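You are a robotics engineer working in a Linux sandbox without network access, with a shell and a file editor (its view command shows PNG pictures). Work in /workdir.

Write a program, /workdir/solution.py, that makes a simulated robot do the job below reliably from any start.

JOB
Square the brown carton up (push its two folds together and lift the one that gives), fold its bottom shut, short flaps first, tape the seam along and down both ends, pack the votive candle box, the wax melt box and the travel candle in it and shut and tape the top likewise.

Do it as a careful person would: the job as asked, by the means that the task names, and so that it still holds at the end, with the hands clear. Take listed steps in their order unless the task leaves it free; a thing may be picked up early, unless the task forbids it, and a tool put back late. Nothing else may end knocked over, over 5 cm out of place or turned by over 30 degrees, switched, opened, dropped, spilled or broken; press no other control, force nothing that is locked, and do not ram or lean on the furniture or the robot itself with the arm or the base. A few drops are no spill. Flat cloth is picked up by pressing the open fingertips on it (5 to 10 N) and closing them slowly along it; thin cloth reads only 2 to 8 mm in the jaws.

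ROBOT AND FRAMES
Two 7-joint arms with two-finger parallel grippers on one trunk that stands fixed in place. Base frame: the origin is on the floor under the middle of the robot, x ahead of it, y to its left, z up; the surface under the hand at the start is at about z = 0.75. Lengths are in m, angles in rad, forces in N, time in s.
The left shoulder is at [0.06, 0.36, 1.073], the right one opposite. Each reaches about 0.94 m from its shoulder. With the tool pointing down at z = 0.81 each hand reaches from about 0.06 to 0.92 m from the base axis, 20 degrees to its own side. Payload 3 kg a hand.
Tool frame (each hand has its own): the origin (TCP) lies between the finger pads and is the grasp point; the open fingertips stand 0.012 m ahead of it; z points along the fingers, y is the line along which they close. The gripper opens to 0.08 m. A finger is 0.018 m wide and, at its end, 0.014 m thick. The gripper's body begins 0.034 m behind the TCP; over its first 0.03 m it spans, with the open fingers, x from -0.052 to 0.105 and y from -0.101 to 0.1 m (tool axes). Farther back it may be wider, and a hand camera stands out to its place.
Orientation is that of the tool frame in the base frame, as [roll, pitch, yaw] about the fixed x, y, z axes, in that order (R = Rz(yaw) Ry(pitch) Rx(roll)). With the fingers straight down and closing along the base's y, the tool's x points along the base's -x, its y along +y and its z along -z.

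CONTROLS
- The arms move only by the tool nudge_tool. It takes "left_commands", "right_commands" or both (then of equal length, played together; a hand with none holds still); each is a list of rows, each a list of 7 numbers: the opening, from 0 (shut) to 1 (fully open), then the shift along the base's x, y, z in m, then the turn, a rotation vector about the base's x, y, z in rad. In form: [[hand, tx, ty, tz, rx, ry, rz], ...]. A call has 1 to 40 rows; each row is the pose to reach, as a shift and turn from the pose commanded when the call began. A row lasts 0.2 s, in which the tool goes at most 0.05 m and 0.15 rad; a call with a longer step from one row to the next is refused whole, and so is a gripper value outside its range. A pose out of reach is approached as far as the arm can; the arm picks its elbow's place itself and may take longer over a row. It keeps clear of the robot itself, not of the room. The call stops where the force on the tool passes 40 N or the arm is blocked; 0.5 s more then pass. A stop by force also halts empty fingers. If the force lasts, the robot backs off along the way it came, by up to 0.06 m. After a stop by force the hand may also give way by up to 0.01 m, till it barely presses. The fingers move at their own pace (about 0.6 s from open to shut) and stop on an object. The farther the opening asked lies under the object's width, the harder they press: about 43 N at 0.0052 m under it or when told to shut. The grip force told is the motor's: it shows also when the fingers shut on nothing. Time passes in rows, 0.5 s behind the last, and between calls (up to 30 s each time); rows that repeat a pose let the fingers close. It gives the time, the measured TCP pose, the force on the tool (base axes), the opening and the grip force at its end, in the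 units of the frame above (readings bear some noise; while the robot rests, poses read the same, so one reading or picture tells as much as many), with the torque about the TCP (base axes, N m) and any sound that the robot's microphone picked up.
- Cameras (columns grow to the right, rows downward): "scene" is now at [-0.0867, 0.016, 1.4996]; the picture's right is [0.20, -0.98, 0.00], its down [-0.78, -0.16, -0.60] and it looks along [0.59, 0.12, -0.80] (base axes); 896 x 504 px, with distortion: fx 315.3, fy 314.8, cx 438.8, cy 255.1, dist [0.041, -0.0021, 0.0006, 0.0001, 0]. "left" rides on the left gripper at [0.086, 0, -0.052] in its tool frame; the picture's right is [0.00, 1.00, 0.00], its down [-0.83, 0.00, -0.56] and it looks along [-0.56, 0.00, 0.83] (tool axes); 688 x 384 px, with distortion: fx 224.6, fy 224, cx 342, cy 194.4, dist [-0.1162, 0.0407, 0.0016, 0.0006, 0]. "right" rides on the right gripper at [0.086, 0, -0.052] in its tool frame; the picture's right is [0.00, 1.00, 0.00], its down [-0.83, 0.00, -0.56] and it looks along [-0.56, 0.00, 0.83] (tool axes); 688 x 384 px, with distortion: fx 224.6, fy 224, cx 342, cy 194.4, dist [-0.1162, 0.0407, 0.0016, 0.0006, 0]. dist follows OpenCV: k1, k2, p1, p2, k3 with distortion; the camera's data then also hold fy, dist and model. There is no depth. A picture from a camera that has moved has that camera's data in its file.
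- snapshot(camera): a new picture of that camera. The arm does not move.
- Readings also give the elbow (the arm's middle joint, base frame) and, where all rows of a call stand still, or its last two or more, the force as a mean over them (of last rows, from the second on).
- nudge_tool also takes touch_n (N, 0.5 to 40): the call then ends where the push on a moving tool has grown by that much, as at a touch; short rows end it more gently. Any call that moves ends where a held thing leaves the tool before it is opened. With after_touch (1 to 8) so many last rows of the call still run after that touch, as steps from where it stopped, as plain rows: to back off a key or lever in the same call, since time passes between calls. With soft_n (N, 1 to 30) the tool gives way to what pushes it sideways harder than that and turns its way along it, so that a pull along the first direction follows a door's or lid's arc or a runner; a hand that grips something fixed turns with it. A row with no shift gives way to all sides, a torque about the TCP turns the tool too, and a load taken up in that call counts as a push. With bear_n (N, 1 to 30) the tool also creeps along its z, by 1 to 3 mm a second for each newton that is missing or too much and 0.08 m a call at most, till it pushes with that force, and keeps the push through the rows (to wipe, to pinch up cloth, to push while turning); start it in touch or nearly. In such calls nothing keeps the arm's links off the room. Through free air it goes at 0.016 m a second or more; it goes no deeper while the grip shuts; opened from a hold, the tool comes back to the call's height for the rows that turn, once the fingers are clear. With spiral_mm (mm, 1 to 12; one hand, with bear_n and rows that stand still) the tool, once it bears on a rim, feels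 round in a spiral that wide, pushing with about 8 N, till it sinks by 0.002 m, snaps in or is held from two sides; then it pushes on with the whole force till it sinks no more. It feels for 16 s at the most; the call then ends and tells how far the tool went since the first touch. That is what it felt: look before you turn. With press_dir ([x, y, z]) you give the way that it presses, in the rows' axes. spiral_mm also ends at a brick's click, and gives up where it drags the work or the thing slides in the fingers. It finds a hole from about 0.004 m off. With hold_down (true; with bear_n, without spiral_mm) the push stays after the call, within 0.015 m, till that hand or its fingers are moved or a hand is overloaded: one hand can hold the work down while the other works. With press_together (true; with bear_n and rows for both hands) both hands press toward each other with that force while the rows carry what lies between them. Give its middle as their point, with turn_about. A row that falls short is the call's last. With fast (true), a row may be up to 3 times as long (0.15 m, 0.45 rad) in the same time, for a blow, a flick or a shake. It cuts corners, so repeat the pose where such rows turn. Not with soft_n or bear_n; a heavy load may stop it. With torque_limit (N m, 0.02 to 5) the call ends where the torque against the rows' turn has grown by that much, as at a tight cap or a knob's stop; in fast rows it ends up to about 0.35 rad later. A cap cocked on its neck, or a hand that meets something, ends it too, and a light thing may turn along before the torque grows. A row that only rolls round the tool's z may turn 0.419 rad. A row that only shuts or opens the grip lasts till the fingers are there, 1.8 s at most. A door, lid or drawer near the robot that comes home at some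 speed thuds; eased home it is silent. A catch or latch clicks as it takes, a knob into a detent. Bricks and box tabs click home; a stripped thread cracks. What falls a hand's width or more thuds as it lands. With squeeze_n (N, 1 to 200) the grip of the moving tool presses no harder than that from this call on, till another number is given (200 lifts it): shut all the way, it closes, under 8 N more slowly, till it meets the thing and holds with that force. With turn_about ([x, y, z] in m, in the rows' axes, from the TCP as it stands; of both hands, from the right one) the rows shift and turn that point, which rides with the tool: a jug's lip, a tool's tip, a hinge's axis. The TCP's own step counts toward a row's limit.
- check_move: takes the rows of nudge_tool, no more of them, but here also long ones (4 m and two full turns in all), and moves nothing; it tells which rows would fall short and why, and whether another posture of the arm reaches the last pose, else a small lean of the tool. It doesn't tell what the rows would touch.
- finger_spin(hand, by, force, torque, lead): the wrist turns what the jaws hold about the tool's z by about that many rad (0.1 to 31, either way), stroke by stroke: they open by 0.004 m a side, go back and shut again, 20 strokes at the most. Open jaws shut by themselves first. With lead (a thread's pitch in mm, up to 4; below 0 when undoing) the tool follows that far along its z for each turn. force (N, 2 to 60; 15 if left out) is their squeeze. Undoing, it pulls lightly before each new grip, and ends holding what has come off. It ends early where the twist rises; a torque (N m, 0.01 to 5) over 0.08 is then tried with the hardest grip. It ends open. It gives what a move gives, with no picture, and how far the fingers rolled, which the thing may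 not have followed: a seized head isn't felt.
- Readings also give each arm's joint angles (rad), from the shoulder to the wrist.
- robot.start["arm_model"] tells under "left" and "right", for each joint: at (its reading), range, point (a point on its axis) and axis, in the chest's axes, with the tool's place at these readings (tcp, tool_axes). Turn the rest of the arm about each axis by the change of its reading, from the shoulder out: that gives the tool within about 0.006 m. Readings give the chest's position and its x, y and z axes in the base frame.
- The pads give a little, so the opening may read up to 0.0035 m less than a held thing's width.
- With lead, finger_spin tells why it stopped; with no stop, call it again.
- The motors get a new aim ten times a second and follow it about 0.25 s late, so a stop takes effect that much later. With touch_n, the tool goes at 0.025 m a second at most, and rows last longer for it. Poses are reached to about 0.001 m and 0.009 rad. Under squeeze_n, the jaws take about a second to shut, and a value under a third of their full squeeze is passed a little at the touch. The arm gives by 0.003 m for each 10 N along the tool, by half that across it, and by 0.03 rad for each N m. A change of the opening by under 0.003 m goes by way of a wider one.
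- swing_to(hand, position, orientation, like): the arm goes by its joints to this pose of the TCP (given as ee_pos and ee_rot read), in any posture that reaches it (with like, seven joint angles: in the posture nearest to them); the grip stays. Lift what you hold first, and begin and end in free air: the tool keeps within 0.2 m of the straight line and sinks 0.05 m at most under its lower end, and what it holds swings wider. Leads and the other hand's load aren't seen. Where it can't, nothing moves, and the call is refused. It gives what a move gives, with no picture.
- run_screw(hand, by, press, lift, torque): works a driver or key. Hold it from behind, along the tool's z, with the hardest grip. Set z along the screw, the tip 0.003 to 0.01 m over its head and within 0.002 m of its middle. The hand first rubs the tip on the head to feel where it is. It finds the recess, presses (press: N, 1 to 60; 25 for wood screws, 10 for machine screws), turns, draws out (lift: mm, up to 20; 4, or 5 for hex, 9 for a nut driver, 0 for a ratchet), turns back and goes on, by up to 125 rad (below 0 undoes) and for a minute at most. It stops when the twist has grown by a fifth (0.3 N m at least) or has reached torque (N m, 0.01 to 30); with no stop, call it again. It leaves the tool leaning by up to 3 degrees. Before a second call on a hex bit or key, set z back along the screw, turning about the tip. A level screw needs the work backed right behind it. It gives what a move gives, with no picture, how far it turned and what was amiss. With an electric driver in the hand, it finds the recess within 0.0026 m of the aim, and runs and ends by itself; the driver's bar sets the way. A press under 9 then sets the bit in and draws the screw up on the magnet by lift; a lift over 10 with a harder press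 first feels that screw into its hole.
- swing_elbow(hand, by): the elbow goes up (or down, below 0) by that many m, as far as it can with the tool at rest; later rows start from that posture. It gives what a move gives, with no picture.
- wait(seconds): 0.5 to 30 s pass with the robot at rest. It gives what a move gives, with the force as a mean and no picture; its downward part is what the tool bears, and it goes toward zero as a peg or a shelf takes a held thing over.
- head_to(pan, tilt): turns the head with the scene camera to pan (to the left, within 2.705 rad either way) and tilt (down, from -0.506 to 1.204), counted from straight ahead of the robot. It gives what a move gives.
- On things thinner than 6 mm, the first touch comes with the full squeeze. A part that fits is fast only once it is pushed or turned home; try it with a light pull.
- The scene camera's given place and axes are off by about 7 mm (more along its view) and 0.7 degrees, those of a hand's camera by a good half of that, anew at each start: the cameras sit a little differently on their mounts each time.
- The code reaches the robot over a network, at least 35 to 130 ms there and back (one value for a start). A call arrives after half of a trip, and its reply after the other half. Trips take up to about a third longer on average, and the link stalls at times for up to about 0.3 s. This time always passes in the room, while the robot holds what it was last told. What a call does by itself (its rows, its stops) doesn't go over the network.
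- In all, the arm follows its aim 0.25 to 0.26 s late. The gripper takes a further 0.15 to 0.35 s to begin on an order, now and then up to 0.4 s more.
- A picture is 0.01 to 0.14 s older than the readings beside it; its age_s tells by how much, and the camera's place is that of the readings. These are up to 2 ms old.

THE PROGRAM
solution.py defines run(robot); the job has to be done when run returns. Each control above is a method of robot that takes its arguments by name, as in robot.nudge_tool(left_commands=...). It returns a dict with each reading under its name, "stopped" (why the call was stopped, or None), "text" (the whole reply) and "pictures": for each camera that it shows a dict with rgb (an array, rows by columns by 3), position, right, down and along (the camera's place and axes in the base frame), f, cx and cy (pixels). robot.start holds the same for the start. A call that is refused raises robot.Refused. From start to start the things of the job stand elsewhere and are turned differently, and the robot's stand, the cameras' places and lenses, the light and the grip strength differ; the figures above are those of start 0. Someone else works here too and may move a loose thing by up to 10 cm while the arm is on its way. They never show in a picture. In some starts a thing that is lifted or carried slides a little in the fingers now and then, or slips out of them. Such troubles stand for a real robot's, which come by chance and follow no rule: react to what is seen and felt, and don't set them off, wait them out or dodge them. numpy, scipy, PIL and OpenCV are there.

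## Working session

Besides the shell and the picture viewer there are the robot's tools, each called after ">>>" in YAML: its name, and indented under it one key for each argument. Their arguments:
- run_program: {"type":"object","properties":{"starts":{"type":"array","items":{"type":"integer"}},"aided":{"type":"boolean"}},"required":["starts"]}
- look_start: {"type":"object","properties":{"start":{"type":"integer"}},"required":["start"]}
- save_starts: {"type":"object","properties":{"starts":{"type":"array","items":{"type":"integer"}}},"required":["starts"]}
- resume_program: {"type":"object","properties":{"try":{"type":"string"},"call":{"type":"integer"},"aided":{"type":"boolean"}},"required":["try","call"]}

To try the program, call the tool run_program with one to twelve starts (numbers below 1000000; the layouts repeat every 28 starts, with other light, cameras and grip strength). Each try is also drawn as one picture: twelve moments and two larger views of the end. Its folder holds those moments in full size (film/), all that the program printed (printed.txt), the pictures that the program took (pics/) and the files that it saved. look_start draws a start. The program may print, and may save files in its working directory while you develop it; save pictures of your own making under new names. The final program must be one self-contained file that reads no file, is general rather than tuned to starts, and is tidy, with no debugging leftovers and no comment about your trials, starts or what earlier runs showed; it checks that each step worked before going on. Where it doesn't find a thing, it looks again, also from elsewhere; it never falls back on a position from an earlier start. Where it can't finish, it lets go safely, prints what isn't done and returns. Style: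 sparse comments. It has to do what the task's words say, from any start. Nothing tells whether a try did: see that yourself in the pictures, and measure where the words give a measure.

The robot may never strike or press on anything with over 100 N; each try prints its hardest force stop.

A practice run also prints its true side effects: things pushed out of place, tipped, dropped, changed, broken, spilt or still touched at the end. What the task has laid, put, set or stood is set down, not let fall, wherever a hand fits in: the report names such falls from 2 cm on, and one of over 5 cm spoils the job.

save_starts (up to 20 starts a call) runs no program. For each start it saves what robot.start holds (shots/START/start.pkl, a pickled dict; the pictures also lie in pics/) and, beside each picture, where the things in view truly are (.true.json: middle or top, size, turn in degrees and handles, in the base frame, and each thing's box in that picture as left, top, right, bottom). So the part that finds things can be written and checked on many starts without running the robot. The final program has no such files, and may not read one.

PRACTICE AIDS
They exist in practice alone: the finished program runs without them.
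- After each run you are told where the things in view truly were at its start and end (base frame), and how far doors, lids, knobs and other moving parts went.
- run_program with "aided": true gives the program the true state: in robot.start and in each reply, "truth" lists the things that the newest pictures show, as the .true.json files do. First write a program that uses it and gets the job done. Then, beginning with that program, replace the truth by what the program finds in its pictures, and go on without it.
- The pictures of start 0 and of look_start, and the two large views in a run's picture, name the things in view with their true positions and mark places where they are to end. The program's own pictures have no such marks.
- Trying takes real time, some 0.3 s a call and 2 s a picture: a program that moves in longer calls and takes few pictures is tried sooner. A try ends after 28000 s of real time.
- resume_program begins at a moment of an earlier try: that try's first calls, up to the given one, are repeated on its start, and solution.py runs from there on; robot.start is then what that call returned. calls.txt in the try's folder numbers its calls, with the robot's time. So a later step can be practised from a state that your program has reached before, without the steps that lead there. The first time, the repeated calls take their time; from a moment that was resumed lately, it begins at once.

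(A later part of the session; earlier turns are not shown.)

```bash
cd /workdir && echo "--- 45"; awk '/== .*spread_longs/{f=1} f' runs/072_start45/log.txt | grep -vE "vacant" | cut -c1-150 | head -32; echo "--- 35"; grep -B4 -A2 -E "Trouble" runs/072_start35/log.txt | cut -c1-190; echo "--- 52"; grep -B7 -A2 -E "Trouble" runs/072_start52/log.txt | cut -c1-190
```

```text
--- 45
== 17spread_longs call 359 t 589
  AUDIT 596 apart -0.003 (12, 12)
  AUDIT 604 left limit 0.40 agility 0.15 ['head -0.025', 'walls -0.025', 'leaflets -0.025', 'wax melt box -0.025', 'travel candle -0.025', 'clutter -0
== 18review call 367 t 607
609 SEE upright (0.4809, 0.0681, 1.3) err 0,-0,-0.1 v -2 -46 -47 -1 0 [upri n325 a0.81 f0.54] B= Tf-47 Tk-47 sq87
== 19pack call 371 t 609
Trouble in pack: there is no clear way for the left arm
  RETRY 616 pack:2255 move_goods:2198 pick:2180 enter:481 
  AUDIT 620 left limit 0.49 agility 0.31 ['head -0.052', 'walls -0.052', 'leaflets -0.052', 'wax melt box -0.052', 'travel candle -0.052', 'clutter -0
  TEXT 622 ['the left forearm leant on something, up to 19 N']
  STOP 621.7 stopped in row 3 (left hand): the arm was blocked (forearm on something outside); the commanded pose is now th [('left', array([ 0.0003, 
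  AUDIT 622 left limit 0.54 agility 0.36 ['head -0.051', 'walls -0.051', 'leaflets -0.051', 'wax melt box -0.051', 'travel candle -0.051', 'clutter -0
  TEXT 624 ['the left forearm leant on something, up to 55 N']
  STOP 623.5 stopped in row 1 (left hand): the arm was blocked (forearm on something outside); the commanded pose is now th [('left', array([-0.0002, 
== 20review call 379 t 624
633 SEE upright (0.4810, 0.0682, 1.3) err 1,-0,-0.1 v -3 -46 -47 0 0 [upri n369 a0.86 f0.66] B= Tf-47 Tk-47 sq87
== 21plan call 384 t 633
site (0.4800, 0.0700, 3.0) turning (0.4800, 0.0700, 3.0)
== 22pack call 384 t 633
Trouble in pack: there is no clear way for the left arm
  RETRY 647 pack:2255 move_goods:2198 pick:2180 enter:481 
  AUDIT 650 left limit 0.55 agility 0.37 ['head -0.047', 'walls -0.047', 'leaflets -0.047', 'wax melt box -0.047', 'travel candle -0.047', 'clutter -0
  TEXT 651 ['the left forearm leant on something, up to 27 N']
  STOP 650.9 stopped in row 3 (left hand): the arm was blocked (forearm on something outside); the commanded pose is now th [('left', array([ 0.0001, 
  AUDIT 651 left limit 0.56 agility 0.38 ['head -0.046', 'walls -0.046', 'leaflets -0.046', 'wax melt box -0.046', 'travel candle -0.046', 'clutter -0
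  TEXT 652 ['the left forearm leant on something, up to 53 N']
  STOP 652.4 stopped in row 2 (left hand): the arm was blocked (forearm on something outside); the commanded pose is now th [('left', array([-0.0013, 
  TEXT 653 ['the left forearm leant on something, up to 5 N']
== 23review call 392 t 653
  TEXT 658 ['the left forearm leant on something, up to 8 N']
  TEXT 664 ['the left forearm leant on something, up to 7 N']
664 SEE upright (0.4814, 0.0680, 1.2) err 1,-0,-0.2 v -2 -47 -47 0 0 [upri n346 a0.87 f0.60] B= Tf-47 Tk-47 sq87
--- 35
site (0.5100, 0.0850, 3.0) turning (0.5100, 0.0850, 3.0)
== 2square call 4 t 11
flat (0.4814, 0.0862, 4.8) to (0.4814, 0.0862, 4.8)
49 SEE flat (0.4817, 0.0860, 4.8) err -1,1,0.2 v [flat n569 a0.90 f0.84] sq2
Trouble in square: there is no clear way for the left arm
  RETRY 67 square:1932 enter_both:487 enter:481 
== 3review call 14 t 76
--
939 cut 47 L 0,-2,11 R 1,0,-5 Bf90 Br90 Tf90 Tk90 Tl90 Tr90 @5,-0,2.3
== 31lay_gun call 586 t 940
  held [-11.4  -0.2   6.5] [11.8 -0.1] 21 0.42
  STOP 960.4 stopped in row 6 (right hand): the force on the tool passed its limit at 54 N (the readings are from after the [('right', array([ 0.0095,  0.0005, -0.0922]))]
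Trouble in lay_gun: stopped in row 6 (right hand): the force on the tool passed its limit at 54 N (the readings are from after the stop); the commanded pose is now the measured one
  RETRY 960 lay_gun:2132 go:371 
== 32review call 604 t 965
--- 52
== 1plan call 5 t 14
site (0.4950, 0.0550, 3.0) turning (0.4950, 0.0550, 3.0)
== 2square call 5 t 14
flat (0.6606, 0.1317, 8.6) to (0.5234, 0.0865, 0.0)
47 SEE flat (0.6606, 0.1323, 8.6) err 2,-1,-0.0 v [flat n515 a0.89 f0.85] sq2
  vacant 0.000
  STOP 64.2 stopped in row 5 (left hand): the force on the tool passed its limit at 40 N (the readings are from after the  [('left', array([ 0.0017, -0.0007,  0.0079])), ('right', array([-0.
Trouble in square: stopped in row 5 (left hand): the force on the tool passed its limit at 40 N (the readings are from after the stop); the commanded pose is now the measured one
  RETRY 64 square:1929 lay_flat:1913 drag:1921 go:371 
== 3review call 24 t 69
```

```bash
cd /workdir && ls && wc -l src/*.py && cat mk.sh rs.sh
```

```text
__pycache__
cache.py
col.py
crop.py
dims.py
dry.py
dryall.sh
ed.py
exp
kin.py
last.sh
lay.py
lib0.py
lib1.py
mk.sh
off.py
ovl.py
pics
pp.py
rl.sh
rs.sh
run.tmp
runs
sheet.py
shots
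sim.py
solution.py
src
src_050
start0
stubs.py
t1.py
t10.py
t11.py
t2.py
t3.py
t4.py
t5.py
t6.py
t7.py
t8.py
t9.py
tv.py
unfold.py
v
vis.py
   171 src/a_geom.py
   125 src/b_arm.py
   269 src/c_rig.py
   204 src/d_view.py
   170 src/e_things.py
   309 src/f_moves.py
   185 src/g_site.py
   216 src/h_eyes.py
   103 src/i_roll.py
   512 src/j_job.py
   181 src/z_dev.py
  2445 total
#!/bin/bash
# mk.sh exp.py : builds solution.py from the sources and an experiment
cd /workdir; cat src/[a-y]_*.py src/z_dev.py "$@" > solution.py; python3 -m py_compile solution.py
#!/bin/bash
# rs.sh TRY STEP [STOP-BEFORE[,..]|-] [extra.py]: builds solution.py that goes on from a checkpoint
cd /workdir; python3 - "$@" <<'P'
import sys,base64,zlib,pickle
t,step=sys.argv[1:3]; last=sys.argv[3].split(',') if len(sys.argv)>3 and sys.argv[3]!='-' else []
d=open(f'runs/{t}/ck_{step}.pkl','rb').read()
print('call',pickle.loads(d)[0])
extra=open(sys.argv[4]).read() if len(sys.argv)>4 else "def go(job): job.work()\n"
open('exp/resume.py','w').write(f"import base64, zlib\nresumed = True\nLAST[:] = {last!r}\nCK = zlib.decompress(base64.b64decode({base64.b64encode(zlib.compress(d))!r}))\n{extra}\ndef run(robot):\n    job = restore(CK, robot); guarded(job, lambda: go(job))\n")
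P
./mk.sh exp/resume.py
```

```bash
cd /workdir && cat src/a_geom.py src/b_arm.py
```

```text
from collections import Counter, namedtuple
from contextlib import suppress
from itertools import product

import cv2
import numpy as np
from scipy import ndimage
from scipy.spatial.distance import cdist
from scipy.spatial.transform import Rotation

DEG = np.pi / 180
EX, EY, EZ = np.eye(3)
SIDES = ('left', 'right')
OUT = {'left': 1, 'right': -1}
OTHER = {'left': 'right', 'right': 'left'}
DOWN = np.diag([-1.0, 1.0, -1.0])
TABLE = 0.75
TIP = 0.012
GIVE = 0.00033

HALF_LONG, HALF_WIDE, TALL, FLAP, CARD, FOLD = 0.1015, 0.072, 0.096, 0.0705, 0.004, 0.17
RIM = {'inverted': 0.167, 'upright': 0.098}
SPREAD = (-47, -47, 0, 0)
TIPPED = {'tube': 'inverted', 'inverted': 'side', 'side': 'upright'}
GUN_MIDDLE, GUN_NOSE, ROLLER = 0.029, 0.176, 0.0125

# One way to do a move: the hand, its poses and opening, what tells it from other ways, balls for its load, and clouds to shun.
Way = namedtuple('Way', 'side poses opening style load shun', defaults=(None, (), ()))
# How the carton stands, where, and the angles of its upper flaps (left, right, far, near) in degrees: 0 upright, 90 shut.
Sight = namedtuple('Sight', 'stance frame flaps', defaults=((0, 0, 0, 0),))


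class Failed(Exception):
    pass


class Unreachable(Failed):
    pass


def vec(*values):
    return np.array(values, float)


def unit(v):
    return np.asarray(v, float) / np.linalg.norm(v)


def cross(a, b):
    return a[..., [1, 2, 0]] * b[..., [2, 0, 1]] - a[..., [2, 0, 1]] * b[..., [1, 2, 0]]


def turn(axis, angle=1.0):
    return cv2.Rodrigues(np.asarray(axis, float) * angle)[0]


def rotvec(R):
    sine = (R[..., [2, 0, 1], [1, 2, 0]] - R[..., [1, 2, 0], [2, 0, 1]]) / 2
    size, cosine = np.linalg.norm(sine, axis=-1), (np.trace(R, axis1=-2, axis2=-1) - 1) / 2
    if R.ndim == 2 and cosine < -0.99:
        return Rotation.from_matrix(R).as_rotvec()
    return sine * (np.arctan2(size, cosine) / (size + 1e-12))[..., None]


def wrap(angle, period=2 * np.pi):
    return (angle + period / 2) % period - period / 2


def aim(z, x):
    z = unit(z)
    x = unit(x - z * (z @ x))
    return np.column_stack([x, cross(z, x), z])


def leaning(toward, lean, camera=1):
    """Fingers down, the wrist leant toward a level direction; camera=1 puts the camera on that side."""
    toward = np.asarray(toward, float)
    return aim(-EZ * np.cos(lean) - toward * np.sin(lean), camera * (toward * np.cos(lean) - EZ * np.sin(lean)))


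def placed(point, R, local=(0, 0, TIP)):
    """The tool pose that brings a point of the tool frame to a point of the room."""
    return np.asarray(point, float) - R @ np.asarray(local, float), R


def raised(pose, by):
    return (pose[0] + EZ * by,) + tuple(pose[1:])


def between(a, b, share):
    return a[0] + (b[0] - a[0]) * share, turn(rotvec(b[1] @ a[1].T), share) @ a[1]


def steps(a, b, step, angle):
    far = max(np.linalg.norm(b[0] - a[0]) / step, np.linalg.norm(rotvec(b[1] @ a[1].T)) / angle)
    return max(1, int(np.ceil(far - 1e-6)))


def dense(poses, step=0.04, angle=0.15):
    path = [poses[0][:2]]
    for a, b in zip(poses, poses[1:]):
        n = steps(a, b, step, angle)
        path += [between(a, b, (i + 1) / n) for i in range(n)]
    return path


def both(half):
    return -half, half


def arc(a, b, step=6):
    return np.linspace(a, b, int(abs(b - a) / step) + 2)


class Frame:
    """A place on the table with a heading."""

    def __init__(self, x, y, yaw):
        self.o, self.yaw, self.R = vec(x, y, TABLE), yaw, turn(EZ, yaw)
        self.x, self.y = self.R[:, 0], self.R[:, 1]

    def at(self, x=0.0, y=0.0, z=0.0):
        return self.o + self.R @ vec(x, y, z)

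    def local(self, points):
        return (np.asarray(points) - self.o) @ self.R

    def moved(self, x=0.0, y=0.0, yaw=0.0):
        return Frame(*self.at(x, y)[:2], self.yaw + yaw)

    def toward(self, other, share):
        return Frame(*(self.o + (other.o - self.o) * share)[:2], self.yaw + wrap(other.yaw - self.yaw) * share)

    def facing(self, yaw, period=np.pi):
        return Frame(*self.o[:2], yaw + wrap(self.yaw - yaw, period))

    def off(self, other, lever=0.1):
        return np.linalg.norm(self.o - other.o) + lever * abs(wrap(self.yaw - other.yaw))

    def __repr__(self):  # DEV
        return f'({self.o[0]:.4f}, {self.o[1]:.4f}, {self.yaw / DEG:.1f})'  # DEV


HOME = Frame(0, 0, 0)


class Block:
    """An obstacle: a box in a frame, whose depth may taper toward its top."""

    def __init__(self, frame, x, y, z, taper=0.0):
        self.frame, self.taper = frame, taper
        low, high = np.array([x, y, z], float).T
        self.middle, self.half = (low + high) / 2, (high - low) / 2

    def distance(self, points):
        p = self.frame.local(points.reshape(-1, 3))
        x, y, z = (np.abs(p[:, k] - self.middle[k]) - self.half[k] for k in range(3))
        if self.taper:
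            x = (x + self.taper * p[:, 2]) / np.hypot(1, self.taper)
        outside = np.sqrt(np.maximum(x, 0) ** 2 + np.maximum(y, 0) ** 2 + np.maximum(z, 0) ** 2)
        return (outside + np.minimum(np.maximum(np.maximum(x, y), z), 0)).reshape(points.shape[:-1])


class Cloud:
    """An obstacle made of balls."""

    def __init__(self, at, radius):
        self.at, self.radius = at.reshape(-1, 3), np.broadcast_to(radius, at.shape[:-1]).ravel()

    def distance(self, points):
        return (cdist(points.reshape(-1, 3), self.at) - self.radius).min(1).reshape(points.shape[:-1])


def lattice(xs, ys, zs, radius):
    return [(x, y, z, radius) for x in xs for y in ys for z in zs]


# Balls (x, y, z, radius) that cover the hand, in the tool frame.
HAND = np.array(
    lattice([0], np.linspace(-0.082, 0.082, 7), [-0.056, -0.088], 0.023)
    + lattice([-0.036], [0], [-0.055, -0.07], 0.02)
    + lattice([0.092], [0], [-0.062], 0.026)
    + lattice([0.06], [0], [-0.09], 0.018)
    + lattice([0], [0], [-0.135, -0.18], 0.05))
GUN_BALLS = np.array(
    [(-0.065 + 0.028 * np.cos(a), 0.027 + 0.028 * np.sin(a), 0, 0.029) for a in np.arange(8) * np.pi / 4]
    + lattice([0.107, 0.065], [0], [0], 0.018) + lattice([-0.165, -0.138], [-0.025], [-0.014, 0.014], 0.016))
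# Balls that cover the links: link, x, y (inward), z from the shoulder with all joints at zero, radius.
LINKS = np.array([
    (0, 0, 0, -0.14, 0.075), (0, 0, 0, 0, 0.085), (1, 0, 0, 0.1, 0.07), (2, 0, 0, 0.2, 0.07), (2, 0.03, 0, 0.28, 0.07),
    (2, 0.0825, 0.055, 0.316, 0.078), (2, 0.0825, -0.055, 0.316, 0.078),
    (3, 0.02, 0, 0.37, 0.07), (3, 0, 0, 0.44, 0.065), (4, 0, 0.01, 0.5, 0.062),
    (4, 0, 0.06, 0.56, 0.045), (4, 0, 0.085, 0.63, 0.04), (4, 0, 0.07, 0.7, 0.058),
    (5, 0, 0, 0.7, 0.055), (5, -0.088, 0, 0.665, 0.052), (5, -0.088, 0, 0.71, 0.052)])
HEAD = [Block(HOME, (-0.26, -0.14), both(0.025), (0, 0.7)), Block(HOME, (-0.22, -0.07), both(0.07), (0.7, 0.82))]


def finger_balls(opening):
    half = opening * 0.04
    return np.array(lattice([-0.002, 0.002], both(half + 0.007), [0.005, -0.004], 0.007) + lattice([0], both(half + 0.012), [-0.021], 0.012))


def hand_balls(poses, *extra):
    """The balls of a hand along a path, in the room."""
    balls = np.vstack([HAND, *extra])
    return np.vstack([np.column_stack([p + balls[:, :3] @ R.T, balls[:, 3]]) for p, R in dense(poses)])


def hand_cloud(poses):
    balls = hand_balls(poses)
    return Cloud(balls[:, :3], balls[:, 3])


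def clearance(balls, blocks):
    return min([1.0] + [(block.distance(balls[:, :3]) - balls[:, 3]).min() for block in blocks])


class Arm:
    def __init__(self, side, model, chest):
        self.side, self.limits = side, np.array(model['range'], float)
        self.points = np.array(model['point'], float) + chest
        self.axes = np.array([unit(a) for a in model['axis']])
        self.cross = np.array([np.cross(np.eye(3), a) for a in self.axes])
        self.tcp = np.array(model['tcp'], float) + chest
        self.tool = Rotation.from_matrix(np.array(model['tool_axes']).T).as_matrix()
        self.zero = np.array(model['at'], float)
        R, t = self.links(np.zeros((1, 7)))
        link = LINKS[:, 0].astype(int)
        self.shoulder = vec(*self.points[0, :2], chest[2])
        upright = self.shoulder + LINKS[:, 1:4] * [1, -OUT[side], 1]
        self.link, self.balls = link, np.einsum('bji,bj->bi', R[0, link], upright - t[0, link])

    def links(self, q):
        d = (q - self.zero)[:, :, None, None]
        r = np.eye(3) + np.sin(d) * self.cross + (1 - np.cos(d)) * (self.cross @ self.cross)
        shift = self.points - np.einsum('njab,jb->nja', r, self.points)
        R, t = r.copy(), shift.copy()
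        for j in range(1, 7):
            R[:, j] = R[:, j - 1] @ r[:, j]
            t[:, j] = t[:, j - 1] + np.einsum('nab,nb->na', R[:, j - 1], shift[:, j])
        return R, t

    def forward(self, q):
        R, t = self.links(q)
        p = R[:, 6] @ self.tcp + t[:, 6]
        axes = np.einsum('njab,jb->nja', R, self.axes)
        points = np.einsum('njab,jb->nja', R, self.points) + t
        J = np.concatenate([cross(axes, p[:, None] - points), axes], 2).transpose(0, 2, 1)
        return p, R[:, 6] @ self.tool, J

    def approach(self, q, pose, damping=1e-5, most=0.4):
        p, R, J = self.forward(q)
        error = np.concatenate([pose[0] - p, rotvec(pose[1] @ R.transpose(0, 2, 1))], 1)
        JJ = J @ J.transpose(0, 2, 1) + damping * np.eye(6)
        dq = np.einsum('nij,ni->nj', J, np.linalg.solve(JJ, error[..., None])[..., 0])
        return q + dq * np.minimum(1, most / (np.abs(dq).max(1, keepdims=True) + 1e-9)), np.abs(error).max(1)

    def spans(self, poses):
        behind = (self.tcp - self.points[5]) @ self.tool[:, 2]
        return max(np.linalg.norm(pose[0] - pose[1][:, 2] * behind - self.shoulder) for pose in poses) < 0.815

    def postures(self, pose, near):
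        """Postures with the elbow up that reach a pose."""
        rng = np.random.default_rng(0)
        low, high = vec(-1.6, -0.9, -1.6, 1.0, -2.4, 0.0, -3.3), vec(1.6, 1.2, 1.6, 2.9, 2.4, 2.6, 1.8)
        q = np.vstack([near + rng.normal(0, 0.35, (40, 7)), rng.uniform(low, high, (120, 7))])
        for k in range(30):
            q, error = self.approach(q, pose, 1e-3 if k < 24 else 1e-6)
            q = np.clip(q, *self.limits.T)
        q = q[(error < 1e-3) & (np.abs(q[:, [0, 2]]) < 2.2).all(1)]
        return q[np.unique(np.round(q / 0.25), axis=0, return_index=True)[1]] if len(q) else q

    def follow(self, q, poses):
        """The joints' least motion along the poses, and how far it falls short of them."""
        track, short = [], np.zeros(len(q))
        for pose in poses:
            q = self.approach(self.approach(q, pose)[0], pose)[0]
            q, error = self.approach(q, pose)
            short = np.maximum(short, error)
            track.append(q)
        return np.stack(track, 1), short

    def body(self, q, extra=()):
        """Balls of links, hand and load for joint angles of any leading shape."""
        R, t = self.links(q.reshape(-1, 7))
        hand = np.vstack([HAND, *extra])
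        at = np.concatenate([np.einsum('nbij,bj->nbi', R[:, self.link], self.balls) + t[:, self.link],
                             np.einsum('nij,bj->nbi', R[:, 6], hand[:, :3] @ self.tool.T + self.tcp) + t[:, 6, None]], 1)
        return at.reshape(*q.shape[:-1], -1, 3), np.concatenate([LINKS[:, 4], hand[:, 3]])

    def ease(self, track):
        """How far a track keeps from the joints' limits and from singular postures."""
        limit = np.minimum(track - self.limits[:, 0], self.limits[:, 1] - track).min((1, 2))
        J = self.forward(track.reshape(-1, 7))[2] * vec(3, 3, 3, 1, 1, 1)[:, None]
        agility = np.linalg.svd(J, compute_uv=False)[:, -1].reshape(track.shape[:2]).min(1)
        return limit, agility
```

```bash
cd /workdir && cat src/c_rig.py
```

```text
class Rig:
    """Both arms: keeps the commanded poses, picks postures and keeps clear of the room."""

    def __init__(self, robot):
        self.robot, self.now = robot, dict(robot.start)
        chest = np.array(self.now['chest position'], float)
        self.arm = {s: Arm(s, self.now['arm_model'][s], chest) for s in SIDES}
        self.aimed = {s: self.pose(s) for s in SIDES}
        self.grip = {s: min(1.0, self.width(s) / 0.08) for s in SIDES}
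        self.load, self.planned = dict.fromkeys(SIDES, ()), dict.fromkeys(SIDES, ())
        self.room, self.heard, self.entered, self.balked = {'head': HEAD}, '', {}, []

    def pose(self, side):
        return np.array(self.now[side + '_ee_pos']), Rotation.from_euler('xyz', self.now[side + '_ee_rot']).as_matrix()

    def force(self, side):
        return np.array(self.now[side + '_contact_force'])

    def torque(self, side):
        return np.array(self.now[side + '_torque'])

    def width(self, side):
        return self.now[side + '_grip_width']

    def holds(self, side):
        return self.grip[side] < 0.05 and self.width(side) > 0.012 and 'left the tool' not in str(self.now['stopped'])

    def joints(self, side):
        return np.array(self.now[side + '_joint angles'])

    def shifted(self, side, by):
        return self.aimed[side][0] + by, self.aimed[side][1]

    def read(self, reply):
        self.now.update(reply)
        self.heard += ' '.join(line for line in reply['text'].split('\n') if line.startswith('heard'))

    def wait(self, seconds=0.5):
        self.read(self.robot.wait(seconds=seconds))

    def move(self, paths, step=0.045, angle=0.14, **options):
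        """Plays waypoints (position, rotation[, opening]) of one or both hands together; tells if it was stopped."""
        last, grip, rows = dict(self.aimed), dict(self.grip), {s: [] for s in paths}
        for k in range(max(map(len, paths.values()))):
            goal = {s: path[min(k, len(path) - 1)] for s, path in paths.items()}
            n = max(steps(last[s], goal[s], step, angle) for s in paths)
            for s in paths:
                grip[s] = goal[s][2] if len(goal[s]) > 2 else grip[s]
                rows[s] += [(*between(last[s], goal[s], (i + 1) / n), grip[s]) for i in range(n)]
                last[s] = goal[s][:2]
        audit(self, rows)  # DEV
        most = 40
        most = FINE[0] or most  # DEV
        for first in range(0, len(next(iter(rows.values()))), most):
            part = {s: rows[s][first:first + most] for s in paths}
            commands = {s + '_commands': [[float(g), *map(float, p - self.aimed[s][0]), *map(float, rotvec(R @ self.aimed[s][1].T))]
                                          for p, R, g in part[s]] for s in paths}
            self.read(self.robot.nudge_tool(**commands, **options))
            stopped = bool(self.now['stopped']) or 'out of reach' in self.now['text']
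            for s in paths:
                self.aimed[s], self.grip[s] = part[s][-1][:2], part[s][-1][2]
                stopped |= steps(self.pose(s), self.aimed[s], 0.025, 0.15) > 1
            trace(self, paths, stopped, options)  # DEV
            if stopped:
                self.aimed.update({s: self.pose(s) for s in paths})
                return True
        return False

    def go(self, paths, step=0.045, angle=0.14):
        if self.move(paths, step, angle):
            if 'left the tool' not in str(self.now['stopped']):
                self.balked += [self.entered[side] for side in paths if side in self.entered]
            raise Failed(self.now['stopped'] or 'a hand fell short of its place')

    def free_elbows(self):
        for side in SIDES:
            if f'{side} forearm leant' in self.now['text']:
                with suppress(self.robot.Refused):
                    self.read(self.robot.swing_elbow(hand=side, by=0.04))

    def set_grip(self, side, opening):
        self.move({side: [(*self.aimed[side], opening)]})

    def bear(self, ways, force, most, give=GIVE, rest=0.0):
        """Moves hands on, each its way, till they press with a force; tells how far each went."""
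        gone = dict.fromkeys(ways, 0.0)
        for _ in range(14):
            missing = {s: force + (self.force(s) - rest) @ way for s, way in ways.items()}
            if max(missing.values()) < 0.2 * force:
                return gone
            if max(gone.values()) >= most:
                break
            by = {s: np.clip(missing[s] * give * (1.5 if missing[s] > 0.8 * force else 1), 0, 0.004) for s in ways}
            self.go({s: [self.shifted(s, ways[s] * by[s])] for s in ways})
            gone = {s: gone[s] + by[s] for s in ways}
        raise Failed('a hand met nothing to press on')

    def standing(self, side):
        return Way(side, [self.aimed[side]], self.grip[side], None, self.load[side])

    def body(self, way, q):
        return self.arm[way.side].body(q, [finger_balls(way.opening), *way.load])

    def gaps(self, way, tracks, ignore=()):
        """The least clearance of the links and of the hand, for each track; only the hand may ignore things."""
        at, radius = self.body(way, tracks)
        gap, links, hand = np.full(at.shape[:-1], 1.0), len(LINKS), len(LINKS) + len(HAND)
        gap[..., :hand] = at[..., :hand, 2] - TABLE
        for name, blocks in self.room.items():
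            part = np.s_[:, :, :links if name in ignore else None]
            for block in blocks:
                gap[part] = np.minimum(gap[part], block.distance(at[part]))
        gap = (gap - radius).min(1)
        return np.array([gap[:, :links].min(1), gap[:, links:].min(1)])

    def apart(self, way, tracks):
        """How near the arm comes to the other one, as that stands, on each track."""
        other = OTHER[way.side]
        at, radius = self.body(way, tracks)
        return (Cloud(*self.body(self.standing(other), self.joints(other))).distance(at) - radius).min((-2, -1))

    def rate(self, way, q, ignore=(), slack=(0, 0)):
        """Rates start postures for a way: 1 is ample, under 0 impossible."""
        tracks, short = self.arm[way.side].follow(q, dense(way.poses))
        limit, agility = self.arm[way.side].ease(tracks)
        links, hand = self.gaps(way, tracks, ignore)
        marks = np.array([(limit - 0.02) / 0.3, (agility - 0.05) / 0.15, (links + slack[0]) / 0.04,
                          0.3 + (hand + slack[1]) / 0.015, 2 - short / 0.001, 1.5 - 0.45 * np.abs(tracks[..., 2]).max(1)])
        mark = np.minimum(marks, 1).min(0) + 0.03 * np.minimum(marks[:3], 3).sum(0) * (marks.min(0) > 0)
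        spacing = np.ones(len(q))  # DEV
        for cloud in way.shun:
            spacing = (cloud.distance(self.body(way, tracks[:, ::-2])[0][..., :len(LINKS), :]) - LINKS[:, 4]).min((1, 2))
            mark *= np.clip(0.45 + spacing / 0.05, 0.15, 1)
        self.marks = np.vstack([marks, spacing * 100])  # DEV
        return mark, tracks

    def best(self, way, ignore=()):
        q = self.arm[way.side].postures(way.poses[0], self.joints(way.side))
        if not len(q):
            return np.array([-9.0]), None
        marks, tracks = self.rate(way, q, ignore)
        order = np.argsort(-marks + 0.02 * abs(marks.max()) * np.abs(q - self.joints(way.side)).sum(1))
        self.marks = self.marks[:, order]  # DEV
        return marks[order], tracks[order]

    def choose(self, ways, ignore=('carton',), enough=0.8):
        """The first of the ways that is ample, else the best, with its mark."""
        best = -9.0, ways[0] if ways else None
        blocks = [block for name, blocks in self.room.items() if name not in ignore for block in blocks]
        for way in ways:
            if not self.arm[way.side].spans(way.poses):
                continue
            if 0.4 + clearance(hand_balls(way.poses, finger_balls(way.opening), *way.load), blocks) / 0.015 > max(best[0], -0.5):
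                balks = sum(steps(other.poses[0], way.poses[0], 0.05, angle) < 2
                            for other in self.balked if other.side == way.side for angle in (0.1, np.pi))
                mark = self.best(way, ignore)[0][0]
                mark = min(mark, mark * 0.75 ** balks)
                best = (mark, way) if mark > best[0] + 0.05 else best
            if best[0] > enough:
                break
        return best

    def enter(self, ways, ignore=('carton',), beside=False):
        """Chooses among the ways and brings the hand to its beginning. The other hand makes room, unless this one is to work beside it."""
        if beside:
            ways = [way._replace(shun=way.shun + self.planned[OTHER[way.side]]) for way in ways]
        way = self.choose(ways, ignore)[1]
        if not way:
            raise Unreachable('there is no room for a hand')
        side, (marks, tracks) = way.side, self.best(way, ignore)
        self.entered[side] = way
        note_mark(self, side, marks)  # DEV
        if marks[0] < 0:
            raise Unreachable(f'the {side} hand cannot reach its place')
        tracks = tracks[marks >= 0.75 * marks[0]][:8]

        def arrives():
            return self.glide(way, ignore, marks[0], beside) or self.swing_over(way, tracks)

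        if not ((beside or self.apart(way, tracks[0]) > 0.025) and arrives()):
            if beside or not (self.make_room(OTHER[side], Cloud(*self.body(way, tracks[0, ::3]))) and arrives()):
                self.balked.append(way)
                raise Unreachable(f'there is no clear way for the {side} arm')
        self.planned[side] = (Cloud(*self.body(way, self.arm[side].follow(self.joints(side)[None], dense(way.poses, 0.06, 0.3))[0])),)
        return way

    def enter_both(self, left, right):
        way = self.choose(right)[1]
        return self.enter([other._replace(shun=other.shun or (hand_cloud(way.poses),)) for other in left]), self.enter([way], beside=True)

    def make_room(self, side, cloud):
        self.planned[OTHER[side]], self.room['move'] = (cloud,), [cloud]
        way = self.choose([self.standing(side)._replace(poses=[(vec(x, OUT[side] * y, z), leaning(OUT[side] * EY, 10 * DEG))])
                           for y, z in ((0.38, 1.12), (0.5, 1.15), (0.28, 1.2), (0.42, 1.3), (0.62, 1.2)) for x in (0.42, 0.3, 0.55, 0.15)], ())[1]
        del self.room['move']
        return self.enter([way], (), beside=True)

    def leeway(self, way, *postures):
        """By how much links and hand may come nearer to the room than usual, as they do at the ends of a way."""
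        return np.maximum(0, 0.012 - self.gaps(way, np.array(postures)[None])[:, 0])

    def glide(self, way, ignore, wanted, beside):
        """Goes to the beginning of a way in straight lines, if that ends in a good posture."""
        side, here, goal, now = way.side, self.aimed[way.side], way.poses[0][:2], self.joints(way.side)
        top = max(here[0][2], goal[0][2])
        for route in [[goal]] + [[raised(here, z - here[0][2]), raised(goal, z - goal[0][2]), goal] for z in top + vec(0, 0.08, 0.16)]:
            transit = way._replace(poses=[here] + route, load=self.load[side], shun=())
            track = self.arm[side].follow(now[None], dense(transit.poses))[0]
            slack, spacing = self.leeway(transit, now, track[0, -1]), self.apart(transit, track[0, :, None])
            if (self.rate(transit, now[None], slack=slack)[0][0] > 0 and (self.gaps(transit, track)[:, 0] + slack).min() > 0.008
                    and spacing.min() > min(0.02, spacing[0] - 0.003, max(0.0, spacing[-1] - 0.003))):
                mark, onward = self.rate(way, track[:, -1], ignore)
                if mark[0] > 0.85 * min(1, wanted) and (beside or self.apart(way, onward[0]) > 0.02):
                    self.go({side: [(*pose, way.opening) for pose in route]}, *(0.022, 0.08) * bool(self.load[side]))
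                    return True
        return False

    def swing_over(self, way, tracks):
        """Goes to the beginning of a way by the joints, straight or through one posture between, from and to free air."""
        side, here, goal, now = way.side, self.aimed[way.side], way.poses[0][:2], self.joints(way.side)
        transit, rng = way._replace(load=self.load[side], shun=()), np.random.default_rng(0)
        slack, (low, high) = self.leeway(transit, now, tracks[0, 0]), self.arm[side].limits.T

        def lifted(q, pose):
            for by in (0, 0.1, 0.2):
                mark, track = self.rate(transit._replace(poses=[pose, raised(pose, by)]), q[None], slack=slack)
                if not by or (mark[0] > 0 and self.apart(transit, track[0]) > -0.003):
                    yield by, track[0, -1]

        for detours, count in ((0, 8), (60, 3)):
            for first in tracks[:count, 0]:
                for (up, a), (down, b) in sorted(product(lifted(now, here), lifted(first, goal)), key=lambda pair: pair[0][0] + pair[1][0]):
                    vias = (a + b) / 2 + rng.normal(0, 1, (detours + 1, 7)) * np.linspace(0, 0.7, detours + 1)[:, None]
                    vias = np.clip(vias, low + 0.1, high - 0.1)
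                    swings = np.concatenate([np.linspace(a, vias, 14), np.linspace(vias, b, 14)]).transpose(1, 0, 2)
                    upward = self.arm[side].forward(swings.reshape(-1, 7))[1][:, 2, 2].reshape(len(vias), -1).max(1)
                    clear = np.flatnonzero((np.min([*self.gaps(transit, swings), self.apart(transit, swings)], 0) > 0.015)
                                           & ((upward < 0.25) | (not self.load[side])))
                    if len(clear):
                        if up or way.opening != self.grip[side]:
                            self.go({side: [(*raised(here, up), way.opening)]})
                        if clear[0]:
                            self.swing(side, vias[clear[0]])
                        self.swing(side, b, raised(goal, down))
                        self.go({side: [goal]})
                        return True
        return False

    def swing(self, side, like, pose=None, halvings=3):
        """Swings to a posture; in parts, if the tool would stray from the straight line, and by rows where a short part is refused."""
        p, R = self.arm[side].forward(np.linspace(self.joints(side), like, 12))[:2]
        pose = pose or (p[-1], R[-1])
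        if not halvings or (np.abs(p - np.linspace(p[0], p[-1], 12)).max() < 0.12 and p[:, 2].min() > min(p[0, 2], p[-1, 2]) - 0.03):
            try:
                self.read(self.robot.swing_to(hand=side, position=pose[0].tolist(), like=like.tolist(),
                                              orientation=Rotation.from_matrix(pose[1]).as_euler('xyz').tolist()))
                self.aimed[side] = self.pose(side)
                note_swing(self, side, like)  # DEV
                if self.now['stopped']:
                    raise Failed('a swing was stopped')
                return
            except self.robot.Refused as why:
                print('  swing refused', halvings, why, self.joints(side).round(2), like.round(2))  # DEV
                if not halvings:
                    return self.go({side: [*zip(p[3:-1:4], R[3:-1:4]), pose]})
        self.swing(side, (self.joints(side) + like) / 2, None, halvings - 1)
        self.swing(side, like, pose, halvings - 1)
```

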